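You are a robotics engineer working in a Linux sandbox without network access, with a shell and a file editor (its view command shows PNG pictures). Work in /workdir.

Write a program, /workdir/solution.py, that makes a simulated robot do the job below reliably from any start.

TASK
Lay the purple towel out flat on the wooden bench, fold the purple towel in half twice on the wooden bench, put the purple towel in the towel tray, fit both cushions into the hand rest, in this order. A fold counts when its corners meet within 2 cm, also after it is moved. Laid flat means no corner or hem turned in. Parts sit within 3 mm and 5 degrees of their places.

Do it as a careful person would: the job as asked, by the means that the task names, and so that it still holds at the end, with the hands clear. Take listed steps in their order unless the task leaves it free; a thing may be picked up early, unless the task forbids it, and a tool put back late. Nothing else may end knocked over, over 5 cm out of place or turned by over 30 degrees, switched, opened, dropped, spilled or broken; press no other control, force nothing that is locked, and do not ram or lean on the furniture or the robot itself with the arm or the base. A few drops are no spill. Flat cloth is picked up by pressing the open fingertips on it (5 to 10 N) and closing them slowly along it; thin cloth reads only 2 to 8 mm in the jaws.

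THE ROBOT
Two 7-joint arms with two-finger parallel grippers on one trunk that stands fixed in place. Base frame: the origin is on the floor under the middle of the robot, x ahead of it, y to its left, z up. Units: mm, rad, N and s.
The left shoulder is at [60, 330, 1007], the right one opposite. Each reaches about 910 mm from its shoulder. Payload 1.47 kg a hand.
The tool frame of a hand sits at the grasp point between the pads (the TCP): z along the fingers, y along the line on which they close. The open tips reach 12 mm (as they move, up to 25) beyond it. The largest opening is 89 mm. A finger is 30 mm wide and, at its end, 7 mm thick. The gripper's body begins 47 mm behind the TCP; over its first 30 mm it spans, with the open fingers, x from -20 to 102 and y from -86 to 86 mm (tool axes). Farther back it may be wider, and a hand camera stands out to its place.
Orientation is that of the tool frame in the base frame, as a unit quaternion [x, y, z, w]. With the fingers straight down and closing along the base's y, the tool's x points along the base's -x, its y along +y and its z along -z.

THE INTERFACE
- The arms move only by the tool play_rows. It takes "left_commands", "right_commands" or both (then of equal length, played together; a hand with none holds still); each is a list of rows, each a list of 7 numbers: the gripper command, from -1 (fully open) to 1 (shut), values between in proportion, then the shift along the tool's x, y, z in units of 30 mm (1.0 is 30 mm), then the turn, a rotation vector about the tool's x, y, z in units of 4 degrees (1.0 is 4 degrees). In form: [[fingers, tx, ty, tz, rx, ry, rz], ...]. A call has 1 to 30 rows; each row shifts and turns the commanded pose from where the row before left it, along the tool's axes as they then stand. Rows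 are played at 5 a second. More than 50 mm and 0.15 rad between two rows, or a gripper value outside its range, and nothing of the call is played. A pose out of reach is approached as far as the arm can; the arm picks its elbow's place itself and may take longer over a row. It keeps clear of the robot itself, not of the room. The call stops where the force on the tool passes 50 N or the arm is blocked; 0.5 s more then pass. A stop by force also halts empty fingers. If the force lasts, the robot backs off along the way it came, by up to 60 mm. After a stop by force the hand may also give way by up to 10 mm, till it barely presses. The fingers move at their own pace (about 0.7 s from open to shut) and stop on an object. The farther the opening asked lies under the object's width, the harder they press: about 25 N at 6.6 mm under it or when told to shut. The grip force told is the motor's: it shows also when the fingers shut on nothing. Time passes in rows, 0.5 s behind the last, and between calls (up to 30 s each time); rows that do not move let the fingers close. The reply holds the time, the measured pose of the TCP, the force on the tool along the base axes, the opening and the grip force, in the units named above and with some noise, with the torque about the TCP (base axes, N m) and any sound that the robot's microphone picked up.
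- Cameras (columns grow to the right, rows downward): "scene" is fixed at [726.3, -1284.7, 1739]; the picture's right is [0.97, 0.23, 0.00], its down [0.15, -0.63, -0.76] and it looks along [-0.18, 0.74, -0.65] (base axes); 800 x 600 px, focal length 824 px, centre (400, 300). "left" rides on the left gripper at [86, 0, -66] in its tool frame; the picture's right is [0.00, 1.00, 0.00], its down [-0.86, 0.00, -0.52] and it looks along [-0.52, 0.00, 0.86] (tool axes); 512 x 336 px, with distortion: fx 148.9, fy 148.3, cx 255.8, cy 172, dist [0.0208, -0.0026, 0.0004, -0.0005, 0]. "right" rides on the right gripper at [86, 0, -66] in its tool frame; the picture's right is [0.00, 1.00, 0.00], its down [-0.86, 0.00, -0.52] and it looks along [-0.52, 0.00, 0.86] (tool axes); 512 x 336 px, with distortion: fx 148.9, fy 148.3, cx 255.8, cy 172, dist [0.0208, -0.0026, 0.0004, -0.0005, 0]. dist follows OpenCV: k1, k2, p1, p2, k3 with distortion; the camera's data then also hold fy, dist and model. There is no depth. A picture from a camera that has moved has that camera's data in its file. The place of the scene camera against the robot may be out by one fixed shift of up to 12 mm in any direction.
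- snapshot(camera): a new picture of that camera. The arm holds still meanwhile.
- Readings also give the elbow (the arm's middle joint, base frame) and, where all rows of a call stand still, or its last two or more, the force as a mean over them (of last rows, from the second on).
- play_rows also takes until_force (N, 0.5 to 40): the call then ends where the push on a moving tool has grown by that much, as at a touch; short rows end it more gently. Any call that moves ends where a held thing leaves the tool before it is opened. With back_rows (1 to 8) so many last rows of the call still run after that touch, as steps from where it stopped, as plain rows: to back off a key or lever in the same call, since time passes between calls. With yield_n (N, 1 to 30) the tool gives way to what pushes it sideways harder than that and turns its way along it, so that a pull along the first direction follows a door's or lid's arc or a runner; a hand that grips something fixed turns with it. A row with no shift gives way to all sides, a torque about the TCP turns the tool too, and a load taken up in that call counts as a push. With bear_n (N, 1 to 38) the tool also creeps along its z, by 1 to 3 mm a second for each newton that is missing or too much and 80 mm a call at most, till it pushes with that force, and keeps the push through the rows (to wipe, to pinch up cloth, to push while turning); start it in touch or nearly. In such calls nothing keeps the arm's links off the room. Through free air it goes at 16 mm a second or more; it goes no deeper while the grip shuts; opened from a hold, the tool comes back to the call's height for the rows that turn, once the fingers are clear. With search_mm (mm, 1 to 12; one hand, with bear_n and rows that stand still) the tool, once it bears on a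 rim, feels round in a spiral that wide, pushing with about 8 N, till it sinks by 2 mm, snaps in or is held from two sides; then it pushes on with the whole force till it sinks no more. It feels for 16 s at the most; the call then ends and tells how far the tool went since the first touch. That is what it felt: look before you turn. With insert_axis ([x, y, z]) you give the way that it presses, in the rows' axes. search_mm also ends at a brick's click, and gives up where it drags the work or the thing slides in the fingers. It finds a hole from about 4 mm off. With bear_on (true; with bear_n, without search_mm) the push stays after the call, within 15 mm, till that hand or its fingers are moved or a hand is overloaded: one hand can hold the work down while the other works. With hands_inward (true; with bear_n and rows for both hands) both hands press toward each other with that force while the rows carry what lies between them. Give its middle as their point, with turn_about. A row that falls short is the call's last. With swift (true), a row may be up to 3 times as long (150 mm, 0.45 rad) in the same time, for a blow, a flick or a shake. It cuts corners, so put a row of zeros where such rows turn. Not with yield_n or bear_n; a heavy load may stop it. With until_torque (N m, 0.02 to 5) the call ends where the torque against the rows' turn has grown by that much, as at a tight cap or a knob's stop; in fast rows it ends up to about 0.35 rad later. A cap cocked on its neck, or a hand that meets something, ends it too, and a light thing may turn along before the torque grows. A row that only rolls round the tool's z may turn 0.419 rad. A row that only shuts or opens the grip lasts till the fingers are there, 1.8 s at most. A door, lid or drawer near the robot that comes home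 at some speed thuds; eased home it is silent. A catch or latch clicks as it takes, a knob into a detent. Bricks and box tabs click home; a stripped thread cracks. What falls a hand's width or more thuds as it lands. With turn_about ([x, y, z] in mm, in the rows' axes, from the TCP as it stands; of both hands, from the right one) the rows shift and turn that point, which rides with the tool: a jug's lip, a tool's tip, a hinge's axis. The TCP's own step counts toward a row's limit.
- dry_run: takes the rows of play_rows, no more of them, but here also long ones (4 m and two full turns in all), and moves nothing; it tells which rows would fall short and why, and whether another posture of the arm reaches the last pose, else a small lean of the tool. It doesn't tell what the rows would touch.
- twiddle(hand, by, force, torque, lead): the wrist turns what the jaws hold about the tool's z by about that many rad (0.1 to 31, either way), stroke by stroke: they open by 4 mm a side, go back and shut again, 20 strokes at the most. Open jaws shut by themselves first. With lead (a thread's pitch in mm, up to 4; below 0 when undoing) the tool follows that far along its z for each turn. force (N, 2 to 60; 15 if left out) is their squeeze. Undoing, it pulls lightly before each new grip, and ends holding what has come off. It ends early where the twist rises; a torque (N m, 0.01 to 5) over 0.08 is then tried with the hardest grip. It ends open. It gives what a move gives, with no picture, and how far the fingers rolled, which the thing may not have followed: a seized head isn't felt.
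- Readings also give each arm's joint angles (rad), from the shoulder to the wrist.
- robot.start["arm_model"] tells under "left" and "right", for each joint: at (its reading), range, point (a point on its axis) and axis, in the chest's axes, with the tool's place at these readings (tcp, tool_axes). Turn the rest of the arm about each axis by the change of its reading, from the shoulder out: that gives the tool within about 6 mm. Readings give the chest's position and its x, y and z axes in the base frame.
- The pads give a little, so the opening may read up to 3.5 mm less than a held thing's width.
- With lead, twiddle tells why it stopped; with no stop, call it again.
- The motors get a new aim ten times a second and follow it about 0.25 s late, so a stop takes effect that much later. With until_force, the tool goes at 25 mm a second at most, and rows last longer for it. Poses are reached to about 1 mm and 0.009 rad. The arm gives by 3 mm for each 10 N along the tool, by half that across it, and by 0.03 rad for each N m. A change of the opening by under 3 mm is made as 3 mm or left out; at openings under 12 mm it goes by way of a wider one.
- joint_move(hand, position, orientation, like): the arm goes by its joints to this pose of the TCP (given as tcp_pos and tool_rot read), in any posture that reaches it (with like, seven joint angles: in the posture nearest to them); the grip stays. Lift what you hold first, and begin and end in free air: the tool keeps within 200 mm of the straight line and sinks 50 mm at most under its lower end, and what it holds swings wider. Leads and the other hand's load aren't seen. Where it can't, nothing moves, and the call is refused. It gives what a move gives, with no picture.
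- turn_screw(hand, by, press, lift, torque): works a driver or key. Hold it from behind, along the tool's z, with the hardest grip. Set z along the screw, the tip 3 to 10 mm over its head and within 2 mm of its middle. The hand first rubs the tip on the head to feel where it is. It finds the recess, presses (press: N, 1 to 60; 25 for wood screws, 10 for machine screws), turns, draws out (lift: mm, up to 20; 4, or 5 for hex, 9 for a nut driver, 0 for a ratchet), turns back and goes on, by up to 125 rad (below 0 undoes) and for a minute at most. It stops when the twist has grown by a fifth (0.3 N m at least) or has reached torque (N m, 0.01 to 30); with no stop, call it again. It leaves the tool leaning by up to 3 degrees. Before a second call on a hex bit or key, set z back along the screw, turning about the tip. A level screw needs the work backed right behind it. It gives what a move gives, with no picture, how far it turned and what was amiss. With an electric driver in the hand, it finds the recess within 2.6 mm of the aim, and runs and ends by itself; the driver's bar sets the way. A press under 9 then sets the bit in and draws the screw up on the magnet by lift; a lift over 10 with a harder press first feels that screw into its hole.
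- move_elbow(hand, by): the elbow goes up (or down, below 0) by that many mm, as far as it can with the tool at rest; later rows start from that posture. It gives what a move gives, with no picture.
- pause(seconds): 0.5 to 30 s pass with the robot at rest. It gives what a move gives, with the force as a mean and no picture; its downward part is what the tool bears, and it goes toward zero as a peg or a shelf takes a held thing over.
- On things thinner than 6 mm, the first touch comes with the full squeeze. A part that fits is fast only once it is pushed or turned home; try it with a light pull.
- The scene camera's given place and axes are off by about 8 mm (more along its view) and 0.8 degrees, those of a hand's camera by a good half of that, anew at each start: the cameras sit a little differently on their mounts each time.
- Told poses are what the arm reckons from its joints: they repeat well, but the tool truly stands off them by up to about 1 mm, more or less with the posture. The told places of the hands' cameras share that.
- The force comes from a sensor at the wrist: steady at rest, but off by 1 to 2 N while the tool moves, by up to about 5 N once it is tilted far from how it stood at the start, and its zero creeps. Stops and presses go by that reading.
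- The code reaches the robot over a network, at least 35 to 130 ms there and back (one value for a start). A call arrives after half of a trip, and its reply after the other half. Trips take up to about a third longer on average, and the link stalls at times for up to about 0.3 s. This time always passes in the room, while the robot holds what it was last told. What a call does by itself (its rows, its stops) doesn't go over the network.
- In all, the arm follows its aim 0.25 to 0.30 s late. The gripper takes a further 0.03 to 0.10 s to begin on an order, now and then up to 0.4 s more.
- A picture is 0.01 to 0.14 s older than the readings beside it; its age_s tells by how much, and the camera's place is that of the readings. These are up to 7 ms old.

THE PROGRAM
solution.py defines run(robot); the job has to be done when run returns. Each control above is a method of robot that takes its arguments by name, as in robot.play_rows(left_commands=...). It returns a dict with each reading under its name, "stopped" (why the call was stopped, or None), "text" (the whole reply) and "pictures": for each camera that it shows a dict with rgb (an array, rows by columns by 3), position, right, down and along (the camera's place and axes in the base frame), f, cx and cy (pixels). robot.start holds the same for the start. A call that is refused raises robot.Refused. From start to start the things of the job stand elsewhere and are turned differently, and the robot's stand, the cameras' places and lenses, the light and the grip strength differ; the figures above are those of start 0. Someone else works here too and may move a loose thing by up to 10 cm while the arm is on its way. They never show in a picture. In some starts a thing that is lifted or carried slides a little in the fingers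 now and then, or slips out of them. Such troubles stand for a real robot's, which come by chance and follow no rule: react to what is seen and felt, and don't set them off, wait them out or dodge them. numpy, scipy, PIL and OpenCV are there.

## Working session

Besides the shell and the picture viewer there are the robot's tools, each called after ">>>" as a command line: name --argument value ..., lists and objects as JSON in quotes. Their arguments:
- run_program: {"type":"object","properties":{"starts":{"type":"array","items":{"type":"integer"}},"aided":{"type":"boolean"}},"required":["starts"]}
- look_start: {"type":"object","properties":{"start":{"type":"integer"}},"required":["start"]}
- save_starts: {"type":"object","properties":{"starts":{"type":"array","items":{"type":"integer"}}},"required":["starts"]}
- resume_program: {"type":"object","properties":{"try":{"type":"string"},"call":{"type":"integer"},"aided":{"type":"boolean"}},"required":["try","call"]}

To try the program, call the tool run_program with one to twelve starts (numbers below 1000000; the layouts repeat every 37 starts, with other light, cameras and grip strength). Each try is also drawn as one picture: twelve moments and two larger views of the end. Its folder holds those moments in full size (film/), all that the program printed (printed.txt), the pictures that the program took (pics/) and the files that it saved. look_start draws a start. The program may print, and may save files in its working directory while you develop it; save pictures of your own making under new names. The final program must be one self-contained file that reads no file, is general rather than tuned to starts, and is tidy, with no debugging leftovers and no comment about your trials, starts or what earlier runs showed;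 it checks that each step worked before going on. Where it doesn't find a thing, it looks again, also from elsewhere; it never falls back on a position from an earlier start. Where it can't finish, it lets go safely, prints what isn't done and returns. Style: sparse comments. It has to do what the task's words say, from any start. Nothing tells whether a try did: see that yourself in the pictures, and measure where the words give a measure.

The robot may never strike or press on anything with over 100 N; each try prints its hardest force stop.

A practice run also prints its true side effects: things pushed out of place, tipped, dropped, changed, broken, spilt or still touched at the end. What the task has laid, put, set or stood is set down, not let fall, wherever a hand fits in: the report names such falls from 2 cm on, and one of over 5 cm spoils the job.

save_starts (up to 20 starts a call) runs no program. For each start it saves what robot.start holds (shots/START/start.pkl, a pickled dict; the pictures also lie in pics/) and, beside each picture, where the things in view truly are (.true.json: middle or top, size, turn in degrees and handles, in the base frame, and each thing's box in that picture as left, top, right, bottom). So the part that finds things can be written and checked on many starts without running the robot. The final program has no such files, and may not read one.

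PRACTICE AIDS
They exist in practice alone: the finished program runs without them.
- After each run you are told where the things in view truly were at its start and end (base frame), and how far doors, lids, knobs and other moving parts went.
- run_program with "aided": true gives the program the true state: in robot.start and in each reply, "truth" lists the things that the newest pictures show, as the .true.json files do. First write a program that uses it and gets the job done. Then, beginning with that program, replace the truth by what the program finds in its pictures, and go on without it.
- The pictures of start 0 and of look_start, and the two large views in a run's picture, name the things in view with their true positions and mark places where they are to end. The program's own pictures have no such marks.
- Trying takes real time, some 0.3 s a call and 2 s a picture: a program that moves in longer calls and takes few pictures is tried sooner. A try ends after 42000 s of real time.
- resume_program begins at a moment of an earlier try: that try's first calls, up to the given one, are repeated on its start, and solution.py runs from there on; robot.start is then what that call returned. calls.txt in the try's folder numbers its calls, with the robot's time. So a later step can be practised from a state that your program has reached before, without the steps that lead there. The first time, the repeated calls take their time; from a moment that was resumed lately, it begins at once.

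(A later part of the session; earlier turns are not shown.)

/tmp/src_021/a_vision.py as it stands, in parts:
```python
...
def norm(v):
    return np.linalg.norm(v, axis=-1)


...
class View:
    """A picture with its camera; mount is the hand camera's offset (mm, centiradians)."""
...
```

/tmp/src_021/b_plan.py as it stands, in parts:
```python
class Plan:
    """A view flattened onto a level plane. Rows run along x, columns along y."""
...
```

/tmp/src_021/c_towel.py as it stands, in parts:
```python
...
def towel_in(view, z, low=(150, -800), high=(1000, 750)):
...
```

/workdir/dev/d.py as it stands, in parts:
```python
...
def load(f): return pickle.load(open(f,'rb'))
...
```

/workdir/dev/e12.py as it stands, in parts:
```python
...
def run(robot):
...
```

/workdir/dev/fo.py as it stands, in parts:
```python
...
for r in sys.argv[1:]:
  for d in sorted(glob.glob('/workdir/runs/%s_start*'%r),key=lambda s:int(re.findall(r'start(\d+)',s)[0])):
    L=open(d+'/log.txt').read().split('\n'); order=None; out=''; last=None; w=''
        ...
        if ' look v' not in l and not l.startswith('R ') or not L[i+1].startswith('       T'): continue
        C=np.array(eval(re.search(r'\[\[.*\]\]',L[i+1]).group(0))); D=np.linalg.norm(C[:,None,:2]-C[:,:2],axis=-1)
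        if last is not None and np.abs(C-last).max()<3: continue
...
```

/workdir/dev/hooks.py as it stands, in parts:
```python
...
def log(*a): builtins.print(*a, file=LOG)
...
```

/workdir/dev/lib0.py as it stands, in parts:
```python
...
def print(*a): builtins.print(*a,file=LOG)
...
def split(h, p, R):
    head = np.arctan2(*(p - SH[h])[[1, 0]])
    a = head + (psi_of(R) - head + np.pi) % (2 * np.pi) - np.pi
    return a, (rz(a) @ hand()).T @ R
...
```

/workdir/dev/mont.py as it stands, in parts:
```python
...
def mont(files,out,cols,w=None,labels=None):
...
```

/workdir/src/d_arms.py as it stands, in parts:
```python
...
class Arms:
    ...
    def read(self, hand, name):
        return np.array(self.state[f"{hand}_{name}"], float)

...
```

```bash
cd /workdir; python3 dev/fo.py 021 022 023 | cut -c1-150
```

```text
021_1 
021_4  F1 L -2  -4 R-10   5 w10.8 (-10,4|-8,-14|-5,0)=18 {: w16.4 (-16,-11|-18,-28|-18,-19)=33
021_7  F1 L  5  -2 R -1  -1 w12.3 (-8,3|-12,-13|-13,3)=17 {: w11.2 (-19,-1|-19,-15|-22,2)=24
021_9  F1 L -5  -1 R  1  -1 w11.6 (-1,-1|-3,-9|1,8)=17 {: w14.8 (-1,-10|-1,-18|2,-5)=18 {: w13.2 (18,-139|17,-147|16,-133)=147
021_12  F1 L-10  -9 R  6  11 w13.2 (5,6|5,-10|11,10)=20 {: w18.4 (4,-26|4,-30|-4,-12)=30 {: w18.4 (10,-35|7,-37|-2,-20)=37
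021_16  F1 L -4  -4 R  4  -2 w12.8 (3,-3|2,-8|7,6)=14 {: w17.2 (1,-16|1,-23|6,-17)=23 {: w17.6 (7,-22|7,-30|9,-20)=30 {: w15.2 (9,10|-28,8|-23,16)=37
021_18  F1 L -2   7 R  3   4 w4.3 (4,5|10,-1|17,31)=35 {: w36.4 (2,-5|8,-11|15,23)=34 w7.9 (-46,-11|-92,-29|-55,-32)=96
021_20  F1 L  0  -3 R  2   7 w11.3 (1,6|1,-13|4,6)=19 {: w12.9 (17,-42|9,-60|0,-41)=60 {: w15.6 (38,-96|26,-89|21,-72)=103 {: w12.9 (96,42|94,26|78,18
021_22  F1 L -9  -5 R -1  -1 w13.5 (-1,-2|-4,-18|1,-4)=18 {: w16.5 (2,-7|5,-28|3,-13)=28 {: w15.5 (-22,12|-25,-5|-34,-2)=34 w7.3 (-65,8|-104,-19|-60,-
021_25  F1 L -1   3 R  1   2 w12.0 (-2,3|-4,-6|-4,11)=17 {: w17.3 (1,-12|6,-35|-4,-15)=35 {: w13.7 (-1,-23|2,-42|-5,-27)=42 {: w13.9 (11,7|27,8|17,-2)
021_30  F1 L -7  -3 R -4   4
021_33  F1 L  5   2 R  0   1 w12.4 (-2,1|-5,-6|-8,9)=15 {: w16.4 (-5,-23|-11,-30|-17,-21)=31 {: w15.2 (-13,11|-19,-28|-36,-16)=39 w7.6 (-31,15|-101,-2
022_0  F1 L -4  -3 R 12  -1
022_4 
022_6  F1 L  2  -5 R  6 -10 w8.0 (4,-9|-10,-24|-6,-13)=26 S: w17.2 (-10,-16|-14,-35|-7,-27)=37
022_10  F1 L-13 -12 R  1  -4 w8.5 (1,-4|-1,-19|8,-6)=19 T: w15.6 (-28,-4|-30,-17|-23,-8)=34
022_11  F1 L  0   3 R -1   7 w8.0 (-1,7|-4,-11|-7,24)=35 B: w17.2 (-2,-25|-5,-43|-9,-28)=43
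022_15  F1 L -5 -10 R  2  -3 w8.0 (1,-3|-4,-19|-1,-2)=19 A: w15.6 (1,-33|-6,-47|-3,-38)=47
022_17  F1 L-10 -13 R  7  -7 w7.9 (7,-7|-4,-22|2,-8)=22 L: w16.6 (8,-34|-3,-46|3,-44)=46 A: w14.8 (8,-30|3,-44|9,-47)=47
022_26  F1 L-15 -13 R 11  -8 w8.1 (11,-8|8,-28|22,-21)=30 A: w12.7 (42,-94|45,-115|55,-110)=123
022_27  F1 L-10  -1 R  2   0 w10.8 (0,0|-3,-16|8,-4)=16 S: w16.4 (-22,-5|-22,-19|-24,-6)=29
022_28  F1 L-12  -7 R  2  -6 w8.0 (1,-6|-2,-15|6,-3)=15 T: w15.7 (-9,3|-11,-3|-5,10)=14
022_29  F1 L-22 -16 R  4  -8 w7.6 (2,-9|1,-30|25,-22)=33 B: w15.5 (15,-132|18,-154|37,-144)=155 S: w15.3 (34,-138|29,-165|39,-155)=167
022_31  F1 L 33  15 R  8 -12 w7.7 (6,-13|23,-11|5,-38)=38 w7.9 (-40,5|-116,-3|-120,4)=120
023_6  F1 L -3  -3 R  2   2 w12.8 (0,0|-3,-12|-5,2)=14 A: w16.0 (2,-5|0,-14|-9,-4)=14 B: w18.4 (4,-11|5,-44|-2,-44)=44
023_9  F1 L -7   4 R  3   2 G: C:
023_10  F1 L -8  -6 R  4  -4 w11.2 (4,-5|3,-24|13,-14)=24 A: w16.4 (8,-10|16,-43|13,-28)=45 B: w16.4 (18,-14|15,-75|7,-64)=76
023_15  F1 L -1  -3 R  3   2 w9.6 (4,2|-5,-17|-5,-3)=21 B: w15.6 (-1,-11|-5,-46|-13,-33)=46 A: w18.4 (-1,-8|-1,-39|-20,-23)=39 P: w18.4 (-1,-7|0,-38|-
023_16  F1 L -7  -7 R  8  -4 w8.4 (5,-6|7,-18|14,-7)=19 C: w18.4 (6,1|15,-9|8,10)=20 B: w14.4 (13,-7|22,-16|17,1)=27 D: w16.0 (9,-2|21,-9|13,6)=22 T:
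023_17  F1 L -7   0 R  0  -3 w11.2 (0,-2|0,-12|4,4)=16 B: w17.3 (5,-4|4,-10|-3,7)=18 A: w16.9 (3,0|11,-2|0,16)=21 P: w16.9 (4,0|12,-2|-1,16)=22 T:
023_20  F1 L  4  -1 R  4  -3 w10.9 (2,-3|-18,-13|-8,2)=22 C: w16.8 (1,0|-29,-4|-36,14)=39 B: w17.2 (-8,0|-41,-8|-48,4)=48
023_26  F1 L -5  -1 R  3  -1 w11.1 (1,0|4,-20|4,-5)=20 E: w15.9 (1,0|5,-19|4,-3)=19 A: w15.9 (1,-2|11,-44|3,-28)=45
023_27  F1 L  1  -3 R 14   2 w13.3 (14,1|0,-17|-4,-2)=22 E: w16.8 (14,2|1,-17|-3,-2)=23 A: w16.8 (8,-8|-2,-30|-13,-15)=30
023_28  F1 L -5  -3 R-13   5 w11.5 (-14,5|-8,-9|-9,7)=16 D: w17.3 (-8,-10|2,-21|-6,-1)=21 A: w15.4 (-34,20|-25,13|-38,38)=53 G:
023_29  F1 L-10  -2 R -1  -2 w11.6 (-1,-2|2,-22|10,-11)=22 D: w15.5 (-8,5|-3,-9|-9,5)=15 A: w15.3 (-8,8|-6,-2|-18,16)=24
023_31  F1 L -3  -5 R  4   0 w8.8 (4,1|-4,-25|-8,-6)=27 G: w16.1 (-7,33|-17,10|-21,28)=35 C: w16.1 (-27,44|-30,13|-41,29)=51 P:
```

```bash
cd /workdir; ls runs/023_start6 runs/023_start17 | head -80; cat dev/views.py dev/mont.py; grep -n "look v\|^V \|^R " runs/023_start6/log.txt | cut -c1-120
```

```text
runs/023_start17:
calls.txt
film
film.png
log.txt
mid1left.pkl
mid1right.pkl
mid2left.pkl
mount.pkl
p01_tray.pkl
pics
printed.txt
s01_shut.png
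s02_above.png
s03_up.png
s04_shut.png
s05_above.png
s06_up.png
s07_shut.png
s08_above.png
s09_up.png
solution.py
tmp.pkl
v01.pkl
v02.pkl
v03.pkl
v04.pkl
v05.pkl
v06.pkl
v07.pkl
v08.pkl
v09.pkl

runs/023_start6:
calls.txt
film
film.png
log.txt
mid1left.pkl
mid1right.pkl
mid2left.pkl
mount.pkl
pics
printed.txt
s01_shut.png
s02_above.png
s03_up.png
s04_shut.png
s05_above.png
s06_up.png
solution.py
v01.pkl
v02.pkl
v03.pkl
v04.pkl
v05.pkl
v06.pkl
v07.pkl
v08.pkl
v09.pkl
exec(open('/workdir/dev/d.py').read())
import re
# usage: views.py cols width rundir...   (one row per run, labelled with the op that followed)
ims=[];labs=[];cols=int(sys.argv[1])
for d in sys.argv[3:]:
    fs=sorted(glob.glob(d+'/v[0-9][0-9].pkl')) if not d.endswith('.pkl') else [d]
    for f in fs:
        p,t,m=load(f); v=View(p,m); tw=towel_in(v,745)
        if tw is None: continue
        L=open(os.path.dirname(f)+'/log.txt').read().split('look '+f[-7:-4])[1].split(' look v')[0]
        op=re.search(r'\* (drag|spread) .*',L); pts=[]; lab=''
        if op:
            l=op.group(0); pts=[np.array(x.replace(',',' ').split(),float) for x in re.findall(r'\[([-\d., ]+)\]',l)]
            if 'drag' in l: pts=pts[:1]; lab='drag'+l[7].upper()+('' if l.endswith('True') else '^')
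            else: lab='spr'+('S' if ' 280.0 ' in l else '')+('F' if l.endswith('True') else '')
        im=draw(tw,t,extra=pts); c=Image.new('RGB',(500,420)); c.paste(im,((500-im.width)//2,(420-im.height)//2))
        ims.append(c); labs.append(f[14 if f[0]=='/' else 9:-4].replace('start','')+' %s %s'%(lab,tw.middle.astype(int)))
    while len(fs)>1 and len(ims)%cols: ims.append(Image.new('RGB',(500,420))); labs.append('')
mont(ims,'/workdir/view/a.png',cols,int(sys.argv[2]),labs)
import sys
from PIL import Image, ImageDraw
def mont(files,out,cols,w=None,labels=None):
    ims=[Image.open(f).convert('RGB') if isinstance(f,str) else f for f in files]
    if w: ims=[i.resize((w,int(i.height*w/i.width)),Image.LANCZOS) for i in ims]
    W=max(i.width for i in ims);H=max(i.height for i in ims)
    rows=(len(ims)+cols-1)//cols
    M=Image.new('RGB',(W*cols,H*rows))
    for k,i in enumerate(ims):
        i=i.copy()
        d=ImageDraw.Draw(i); d.text((3,3),labels[k] if labels else (files[k][-30:] if isinstance(files[k],str) else str(k)),fill=(255,0,0))
        M.paste(i,((k%cols)*W,(k//cols)*H))
    M.save(out)
if __name__=='__main__':
    mont(sys.argv[4:],sys.argv[1],int(sys.argv[2]),int(sys.argv[3]) or None)
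11:[12] look v01 area 0.29 [([428, 302], 0.0), ([429, 278], 0.0), ([509, 173], 0.28), ([563, 200], 0.0), ([609, 222], 0.
26:[23] look v02 area 0.56 [([406, -187], 0.02), ([457, -217], 0.0), ([675, -25], 0.94), ([514, 205], 0.69), ([416, 114]
47:[37] look v03 area 0.94 [([457, -184], 0.93), ([769, -61], 0.04), ([734, 218], 0.81), ([364, 79], 0.93)]
70:[53] look v04 area 0.89 [([449, -195], 0.37), ([696, -195], 0.99), ([707, 206], 0.97), ([467, 220], 0.72)]
89:[65] look v05 area 1.02 [([423, -196], 0.85), ([704, -199], 0.2), ([708, 203], 0.93), ([430, 206], 0.95)]
109:[81] look v06 area 0.50 [([426, -202], 0.8), ([566, -198], 0.83), ([574, 206], 0.39), ([435, 200], 0.87)]
126:[97] look v07 area 0.26 [([418, -204], 0.02), ([554, -207], 0.13), ([565, -13], 0.33), ([419, 2], 0.5)]
129:V A
146:[116] look v08 area 0.23 [([409, -152], 0.05), ([553, -163], 0.69), ([547, 24], 0.28), ([409, 20], 0.13)]
149:V B
166:[135] look v09 area 0.22 [([416, -154], 0.69), ([555, -160], 0.79), ([544, 17], 0.08), ([405, 9], 0.09)]
```

```bash
cd /workdir; cat dev/d.py | head -40; cat > /tmp/v1.py <<'E'
exec(open('/workdir/dev/d.py').read())
ims=[];labs=[]
for f in ['023_start6/v06','023_start6/v07','023_start17/v06','023_start20/v07','023_start28/v07','023_start10/v07']:
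    p,t,m=load('/workdir/runs/'+f+'.pkl'); v=View(p,m)
    C=np.array([o for o in t if o['name']=='purple towel'][0]['own_corners'])
    c=C[C[:,1].argmin(),:2]
    pl=Plan(v,c-(50,50),c+(170,130),752,0.4)
    im=Image.fromarray(np.clip(pl.rgb*1.3,0,255).astype(np.uint8)[::-1,::-1]); ims.append(im); labs.append(f)
mont(ims,'/workdir/view/a.png',3,450,labs)
E
python3 /tmp/v1.py
```

```text
import sys,glob,pickle,os,json
sys.path.insert(0,'/workdir/dev')
for f in sorted(glob.glob('/workdir/src/[a-y]_*.py')): exec(compile(open(f).read(),f,'exec'))
P={}
def note(*a): pass
from PIL import Image
from mont import mont
np.set_printoptions(precision=2, suppress=True, linewidth=200)
def load(f): return pickle.load(open(f,'rb'))
def rect(v,c,half,z,res=0.5,yaw=0):
    hx,hy=(half,half) if np.isscalar(half) else half
    a,b=np.meshgrid(np.arange(-hx,hx,res),np.arange(hy,-hy,-res))
    Q=raised(np.array(c[:2])+a[...,None]*ray(yaw)+b[...,None]*ray(yaw+90),z)
    uv=v.project(Q).astype(np.float32)
    return np.clip(cv2.remap(v.rgb,uv[...,0],uv[...,1],cv2.INTER_CUBIC),0,255).astype(np.uint8)
def thing(t,n): return [o for o in t if o['name']==n]
def draw(t,truth=None,size=None,extra=()):
    pl=t.plan; im=np.clip(pl.rgb,0,255).astype(np.uint8)
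    k=1.0
    im=np.ascontiguousarray(im[::-1,::-1]); H,W=im.shape[:2]
    def px(p): q=(np.array(p[:2])-pl.low)/pl.cell; return int(round(W-1-q[1])),int(round(H-1-q[0]))
    for p in t.line[::2]:
        x,y=px(p); im[np.clip(y,0,H-1),np.clip(x,0,W-1)]=(255,0,0)
    for tp in t.tips:
        cv2.circle(im,px(tp.point),3,(0,255,0),1)
        if tp.sure>0.2: cv2.line(im,px(tp.point),px(tp.point+tp.hems[tp.long]*60*tp.sure),(0,160,0),3)
        cv2.putText(im,'%.2f %d'%(tp.grade,tp.angle),tuple(np.add(px(tp.point+tp.out*18),(-25,0)).tolist()),0,0.4,(0,0,0),1,cv2.LINE_AA)
        cv2.putText(im,'%d %d'%tuple(tp.runs),tuple(np.add(px(tp.point+tp.out*18),(-25,12)).tolist()),0,0.35,(0,0,120),1,cv2.LINE_AA)
    if truth:
        for o in thing(truth,'purple towel'):
            for i,c in enumerate(o['own_corners']):
                cv2.drawMarker(im,px(c),(0,0,255),cv2.MARKER_CROSS,7); cv2.putText(im,str(i),px(c),0,0.4,(0,255,255),1)
    for p in extra: cv2.circle(im,px(p),12,(255,255,0),4)
    return Image.fromarray(im)
```

View /workdir/view/a.png

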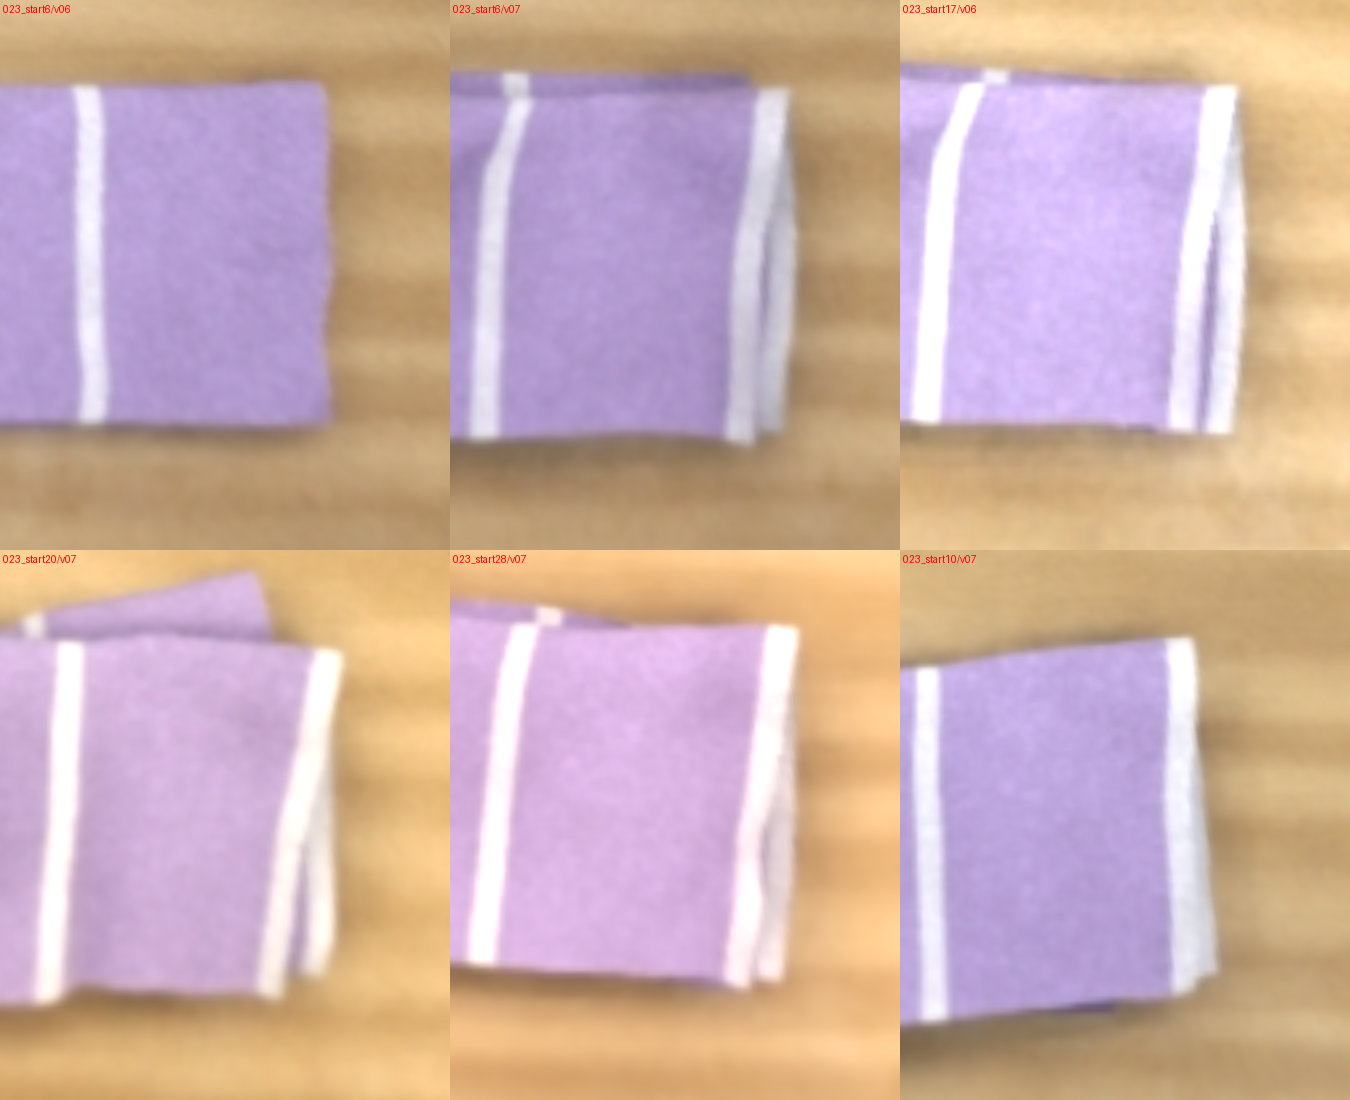

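```bash
cd /workdir; cat > dev/st.py <<'E'
# stages of carries: st.py run...  (layers 2,3,4 against 1: along the packet, z of the four)
import sys,re,glob,numpy as np
for r in sys.argv[1:]:
  for d in sorted(glob.glob('/workdir/runs/%s_start*'%r) or glob.glob('/workdir/runs/'+r),key=lambda s:int(re.findall(r'start(\d+)',s)[0])):
    L=open(d+'/log.txt').read().split('\n'); order=None; on=False
    for i,l in enumerate(L[:-1]):
        if l.startswith('V '): on=True; print('\n'+d[14:].replace('start',''),l[2:],end=': ')
        if not L[i+1].startswith('       T'): continue
        C=np.array(eval(re.search(r'\[\[.*\]\]',L[i+1]).group(0))); D=np.linalg.norm(C[:,None,:2]-C[:,:2],axis=-1)
        if ' look v' in l and D[0,3]<45 and D[1,2]<45 and D[0,1]>350:
            P=sorted([sorted(p,key=lambda k:C[k,2]) for p in ((0,3),(1,2))],key=lambda p:-C[p[0],1]); order=P[1]+P[0][::-1]
        if on and order is not None:
            tag=l.split()[1]; R=C[order[1:]]-C[order[0]]
            if tag in ('above','hang'): print(tag,'z',R[:,2].tolist(),end=' ')
            elif tag in ('down','shut','in','opened','look'): print(tag,R[:,1].tolist(),end=' ')
E
python3 dev/st.py 023 | grep -v " [TP]:" | cut -c1-220
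```

```text
023_6 A: down [0, -12, 2] shut [1, -12, 2] above z [4, 1, 24] hang z [6, 3, 27] in [-5, -14, -1] opened [-5, -14, -3] look [-5, -14, -4] 
023_6 B: down [-5, -14, -4] shut [-5, -14, -5] above z [0, -6, 16] hang z [1, -5, 18] in [-11, -42, -38] opened [-11, -44, -41] look [-11, -44, -44] 
023_9 G: down [2, -1, 22] shut [1, -2, 23] above z [7, 23, 54] hang z [5, 19, 51] in [0, 6, 34] opened [0, 6, 34] look [-1, 6, 34] 
023_9 C: down [-1, 6, 34] shut [0, 6, 33] above z [4, 26, 61] hang z [7, 28, 63] in [-10, -4, 25] opened [-9, -3, 25] look [-10, -4, 24] 
023_10 A: down [-5, -24, -13] shut [-4, -24, -13] above z [3, -7, 17] hang z [3, -6, 18] in [-10, -42, -28] opened [-10, -43, -29] look [-10, -43, -28] 
023_10 B: down [-10, -44, -29] shut [-10, -43, -28] above z [-10, -17, 7] hang z [-10, -17, 7] in [-14, -75, -57] opened [-14, -75, -65] look [-14, -75, -64] 
023_15 B: down [2, -17, -3] shut [2, -17, -3] above z [6, -8, 14] hang z [7, -6, 15] in [-10, -45, -32] opened [-11, -46, -33] look [-11, -46, -33] 
023_15 A: down [-11, -46, -33] shut [-11, -46, -33] above z [2, -4, 21] hang z [2, -6, 19] in [-8, -38, -20] opened [-7, -38, -21] look [-8, -39, -23] 
023_16 C: down [-6, -18, -7] shut [-5, -18, -5] above z [7, 4, 28] hang z [6, 3, 28] in [1, -9, 10] opened [1, -9, 10] look [1, -9, 10] 
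023_16 B: down [1, -9, 10] shut [1, -9, 10] above z [3, -2, 21] hang z [3, -1, 22] in [-7, -16, 1] opened [-7, -16, 1] look [-7, -16, 1] 
023_16 D: down [-6, -15, 2] shut [-7, -14, 5] above z [9, 10, 39] hang z [9, 12, 40] in [-2, -9, 7] opened [-2, -9, 6] look [-2, -9, 6] 
023_17 B: down [-2, -12, 4] shut [-2, -12, 5] above z [0, -2, 19] hang z [1, 0, 23] in [-4, -10, 7] opened [-4, -10, 7] look [-4, -10, 7] 
023_17 A: down [-4, -10, 8] shut [-4, -8, 10] above z [5, 10, 36] hang z [5, 9, 36] in [0, -2, 16] opened [0, -2, 16] look [0, -2, 16] 
023_20 C: down [-3, -12, 2] shut [-4, -14, 1] above z [6, 10, 39] hang z [5, 6, 35] in [-1, -4, 17] opened [0, -3, 16] look [0, -4, 14] 
023_20 B: down [0, -4, 15] shut [0, -3, 15] above z [7, 7, 30] hang z [9, 9, 33] in [-1, -7, 9] opened [0, -8, 5] look [0, -8, 4] 
023_26 E: down [0, -20, -5] shut [0, -19, -4] in [0, -19, -3] opened [0, -19, -3] look [0, -19, -3] 
023_26 A: down [0, -19, -3] shut [0, -19, -3] above z [8, -1, 26] hang z [9, -1, 27] in [-1, -43, -27] opened [-1, -44, -27] look [-2, -44, -28] 
023_27 E: down [1, -16, -2] shut [1, -16, -2] in [2, -17, -2] opened [2, -17, -2] look [2, -17, -2] 
023_27 A: down [2, -17, -2] shut [1, -17, -2] above z [10, 6, 29] hang z [10, 3, 27] in [-8, -29, -14] opened [-7, -29, -13] look [-8, -30, -15] 
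023_28 D: down [5, -9, 7] shut [5, -9, 8] above z [10, 10, 36] hang z [11, 12, 38] in [-10, -20, -1] opened [-10, -20, -1] look [-10, -21, -1] 
023_28 A: down [-10, -20, -1] shut [-10, -20, -1] above z [28, 28, 58] hang z [26, 26, 57] in [20, 13, 37] opened [20, 14, 38] look [20, 13, 38] 
023_28 G: down [20, 14, 38] shut [19, 13, 37] above z [28, 29, 60] hang z [23, 23, 55] in [23, 16, 40] opened [21, 15, 39] 
023_29 D: down [-2, -22, -11] shut [-2, -22, -11] above z [12, 2, 25] hang z [16, 7, 30] in [6, -9, 7] opened [5, -9, 5] look [5, -9, 5] 
023_29 A: down [5, -9, 4] shut [6, -9, 5] above z [15, 10, 34] hang z [14, 10, 34] in [8, -2, 17] opened [9, -2, 17] look [8, -2, 16] 
023_31 G: down [1, -25, -6] shut [1, -25, -6] above z [40, 24, 45] hang z [24, 8, 28] in [34, 10, 28] opened [34, 11, 29] look [33, 10, 28] 
023_31 C: down [34, 10, 28] shut [34, 11, 29] above z [52, 36, 58] hang z [40, 22, 44] in [45, 15, 32] opened [44, 13, 30] look [44, 13, 29] 
```

```bash
cd /workdir; cat > /tmp/v1.py <<'E'
exec(open('/workdir/dev/d.py').read())
ims=[];labs=[]
for d in ['023_start6','023_start26','023_start10','023_start27']:
  for f in sorted(glob.glob('/workdir/runs/'+d+'/v*.pkl'))[-3:]:
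    p,t,m=load(f); v=View(p,m)
    o=[o for o in t if o['name']=='purple towel'][0]; C=np.array(o['own_corners'])
    c=towel_in(v,755).middle
    pl=Plan(v,c-(100,140),c+(100,140),755,0.62)
    im=np.ascontiguousarray(np.clip(pl.rgb*1.2,0,255).astype(np.uint8)[::-1,::-1]); H,W=im.shape[:2]
    for q in C:
        u=(q[:2]-pl.low)/pl.cell; cv2.circle(im,(int(W-1-u[1]),int(H-1-u[0])),3,(255,0,0),-1)
    ims.append(Image.fromarray(im)); labs.append(f[14:]+' top %d z %s'%(o['top_z']-740,(np.sort(C[:,2])-740).astype(int)))
mont(ims,'/workdir/view/a.png',3,450,labs)
E
python3 /tmp/v1.py
```

```text
(no output)
```

View /workdir/view/a.png

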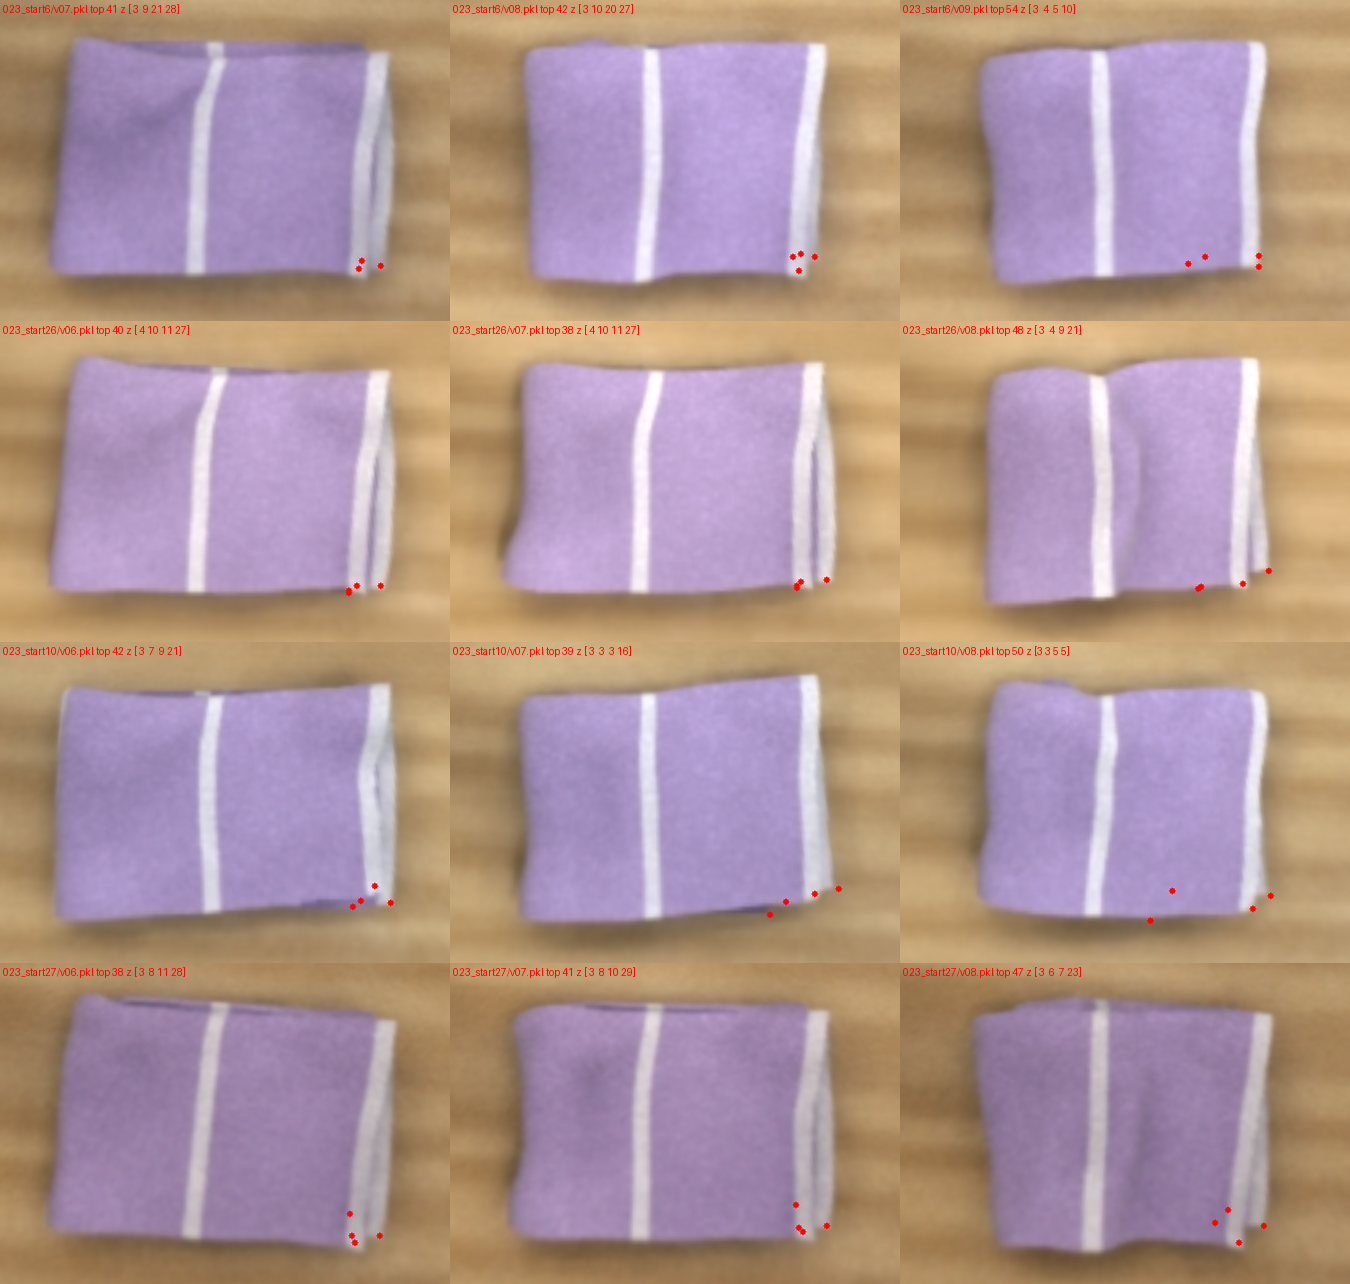

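```bash
cd /workdir; sed -n 92,100p runs/023_start6/calls.txt | cut -c1-150; grep -n "survey\|place" runs/023_start6/log.txt | head; cat /tmp/m.py; cat dev/mock.py | head -60; python3 - <<'E'
import json,glob
for s in range(37):
    f=glob.glob('/workdir/shots/%d/pics/*scene.true.json'%s)[0]; t=json.load(open(f)); t=t if isinstance(t,list) else t.get('things',t)
    g=lambda n:[o for o in t if o['name']==n]
    tr=g('towel tray')[0]; c=tr['centre']
    print(s,[round(v) for v in c[:2]],tr['yaw'],[[round(o['centre'][0]-c[0]),round(o['centre'][1]-c[1])] for o in g('cushion')+g('hand rest')],end=' | ' if s%2==0 else '\n')
E
```

```text
92 192.5 s play_rows
93 192.6 s snapshot
94 194.9 s play_rows
95 195.0 s snapshot
96 198.6 s play_rows
97 198.6 s snapshot
98 202.3 s play_rows
99 204.3 s joint_move
100 205.3 s play_rows
2:place {'pre': (0, 0), 'short2': 5, 'bite2': 46}
6:* survey [ 510. -129.] 739.8
9:* place [565.   0.] -321.0
__name__='x'
exec(open('/workdir/dev/mock.py').read())
src=open('/workdir/dev/e12.py').read(); exec(src[:src.index('_carry =')])
for key,mid,goal in [(k,(495,-100),(480,-70)) for k in 'EAB']+[('T',m,g) for m in ((495,-100),(495,10)) for g in ((378,-459),(398,-371),(506,-354),(506,-558))]:
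    P.update(BASE); P.update(CARRY[key]); m,c=fresh(0); c.look('right',mid,300); k=Folder(c); m.reset(); m.held=15
    C=np.array([[-70,100],[-70,-100],[70,-100],[70,100.]])+mid
    k.carry(C,Box(goal,8,TRAY[:2],22)); report(m,key,mid,goal)
print(m.start['arm_model']['right']['range'])
exec(open('/workdir/dev/d.py').read())
np.set_printoptions(precision=0, suppress=True, linewidth=200, legacy='1.25')
DEV={'pic':None,'truth':None}
def keep(*a): pass
snap=shot=note_towel=keep_pic=keep
class Mock:
    class Refused(Exception): pass
    def __init__(s):
        s.start=load('/workdir/shots/0/start.pkl'); s.st=dict(s.start); s.held=4.0; s.reset(); s.turn={h:0. for h in HANDS}; s.slip=None
    def reset(s): s.slack={h:1e9 for h in HANDS}; s.near=1e9; s.rows=0; s.roll=0; s.ymax=0; s.low=1e9
    def snapshot(s,camera): return {'pictures':{camera:s.start['pictures'][camera]}}
    def joint_move(s,**k): return s.st
    move_elbow=joint_move
    def play_rows(s,**k):
        s.st=dict(s.st,stopped=None); n=max(len(k.get(h+'_commands',[])) for h in HANDS); assert 1<=n<=30
        for i in range(n):
            s.rows+=1; W={}
            for h in HANDS:
                R=Rotation.from_quat(s.st[h+'_tool_rot']); p=np.array(s.st[h+'_tcp_pos'])
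                if h+'_commands' in k:
                    r=np.array(k[h+'_commands'][i]); assert norm(r[1:4])*30<=50 and np.radians(norm(r[4:])*4)<=0.15,r
                    p=p+R.apply(r[1:4]*30); R=R*Rotation.from_rotvec(r[4:]*4,degrees=True)
                    s.st[h+'_tcp_pos']=p; s.st[h+'_tool_rot']=R.as_quat()
                    s.st[h+'_gripper_width']=max((1-r[0])/2*89,0 if s.slip==h and p[2]>900 else s.held)
                M=R.as_matrix(); s.turn[h]+=wrap(bearing(M[:2,0])-s.turn[h]); roll=s.turn[h]-heading(h,p)
                s.st[h+'_joint angles']=[0,0,0,0,0,0,np.radians(roll)*SIDE[h]]; s.roll=max(s.roll,abs(roll))
                s.slack[h]=min(s.slack[h],slack(h,s.cell.at(h))); slack(h,s.cell.at(h))<5 and print(h,s.cell.at(h)); W[h]=np.array([p,p-100*M[:,2],p-247*M[:,2],p+M@LENS])
                s.low=min(s.low,min((p+M@[a*15,b*(s.st[h+'_gripper_width']/2+7),tip_length(s.st[h+'_gripper_width'])])[2] for a in (-1,1) for b in (-1,1)))
            s.near=min(s.near,norm(W['left'][:,None]-W['right']).min()); s.ymax=max(s.ymax,W['left'][2,1])
        return s.st
def fresh(py=0):
    m=Mock(); c=Cell(m); m.cell=c; c.top=740.; c.place[1]=py; c.swivel=lambda h:0
    for h in HANDS: m.turn[h]=c.at(h)[3]
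    c.look('left',(480,50),380); m.reset(); return m,c
def report(m,*a): print(*a,'slack',[int(v) for v in m.slack.values()],'near %d rows %d roll %d ymax %d low %d'%(m.near,m.rows,m.roll,m.ymax,m.low))
if __name__=='__main__':
  for f in sys.argv[1:]:
    p,t,mm=load(f); tw=towel_in(View(p,mm),745)
    for py,slip in ((0,None),(110,None),(0,'left'),(0,'right')):
        m,c=fresh(py); k=Folder(c); k.heaped=f.endswith('01.pkl'); m.slip=slip
        k.open_up(tw); report(m,f[5:],py,slip,k.spreads)
  for py in (0,110):
    m,c=fresh(py); k=Folder(c); C=np.array([[425,200],[425,-200],[705,-200],[705,200.]])+(0,py)
    k.fold_forward(C); report(m,'fold1'); m.reset(); C[2:,0]=565; k.fold_across(C); report(m,'fold2'); C[[0,3],1]=py
    for mid in ((378,-354),(506,-558),(378,-558),(506,-354)):
        m.reset(); m.held=15; k.carry(C,Box(mid,8,TRAY[:2],22)); report(m,'carry',mid)
0 [500, -501] -94.0 [[208, 67], [211, -67], [345, 100]] | 1 [450, -440] -90.0 [[183, 29], [195, -102], [286, 30]]Traceback (most recent call last):
  File "<stdin>", line 5, in <module>
IndexError: list index out of range
```

```bash
cd /workdir; python3 - <<'E'
import json,glob
for s in range(37):
    o={}
    for f in glob.glob('/workdir/shots/%d/pics/*.true.json'%s):
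        t=json.load(open(f)); t=t if isinstance(t,list) else t.get('things',t)
        for x in t: o[(x['name'],round(x['centre'][0]),round(x['centre'][1]))]=x
    g=lambda n:[x for x in o.values() if x['name']==n]
    if not g('towel tray'): print(s,'?',end=' '); continue
    tr=g('towel tray')[0]; c=tr['centre']
    print(s,[round(v) for v in c[:2]],round(tr['yaw']+90),[[round(o['centre'][0]-c[0]),round(o['centre'][1]-c[1])] for o in g('cushion')+g('hand rest')],end=' | ' if s%2==0 else '\n')
E
```

```text
Traceback (most recent call last):
  File "<stdin>", line 6, in <module>
KeyError: 'centre'
```

```bash
cd /workdir; python3 - <<'E'
import json,glob
for s in range(37):
    o={}
    for f in glob.glob('/workdir/shots/%d/pics/*.true.json'%s):
        t=json.load(open(f)); t=t if isinstance(t,list) else t.get('things',t)
        for x in t:
            if 'centre' in x: o[(x['name'],round(x['centre'][0]),round(x['centre'][1]))]=x
    g=lambda n:[x for x in o.values() if x['name']==n]
    if not g('towel tray'): print(s,'?',end=' '); continue
    tr=g('towel tray')[0]; c=tr['centre']
    print(s,[round(v) for v in c[:2]],round(tr['yaw']+90),[[round(o['centre'][0]-c[0]),round(o['centre'][1]-c[1])] for o in g('cushion')],end=' | ' if s%2==0 else '\n')
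E
```

```text
0 [500, -501] -4 [[208, 67], [211, -67]] | 1 [450, -440] 0 [[183, 29], [195, -102]]
2 ? 3 [404, -390] -3 [[193, 75], [185, -70]]
4 [464, -558] 0 [[181, 78], [179, -30]] | 5 [399, -451] -3 [[218, 30], [203, -88]]
6 [504, -473] -2 [[188, 105], [189, -42]] | 7 [450, -390] 0 [[198, 50], [208, -70]]
8 [450, -440] 0 [[200, 57], [198, -83]] | 9 [487, -515] -3 [[202, 47], [211, -65]]
10 [466, -504] 0 [[187, 64], [189, -65]] | 11 [403, -486] -3 [[189, 74], [198, -51]]
12 [398, -410] -6 [[197, 80], [205, -87]] | 13 [438, -467] -3 [[194, 107], [202, -20]]
14 [405, -377] 5 [[192, 87], [195, -73]] | 15 [387, -527] -1 [[199, 100], [243, -72]]
16 [402, -545] 4 [[206, 79], [212, -36]] | 17 [407, -512] -5 [[188, 82], [188, -38]]
18 ? 19 [444, -371] 0 [[234, 72], [237, -74]]
20 [449, -532] -4 [[189, 70], [200, -33]] | 21 [399, -468] 9 [[223, 123], [198, -52]]
22 ? 23 [398, -441] -4 [[192, 96], [223, -35]]
24 [455, -467] -3 [[195, 89], [216, -48]] | 25 [459, -466] -1 [[204, 95], [191, -62]]
26 [452, -517] -1 [[192, 137], [212, -58]] | 27 [410, -501] 0 [[198, 82], [192, -86]]
28 [378, -513] -3 [[221, 84], [232, -63]] | 29 [451, -532] 5 [[195, 93], [193, -110]]
30 [398, -371] -3 [[190, 130], [190, -52]] | 31 [390, -513] -10 [[215, 131], [231, -63]]
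32 [400, -490] 0 [[203, 107], [188, -62]] | 33 [506, -354] -2 [[219, 82], [213, -33]]
34 [485, -363] 3 [[196, 113], [228, -57]] | 35 [400, -450] 2 [[205, 86], [188, -32]]
36 [378, -459] 3 [[222, 118], [248, -89]] | 
```

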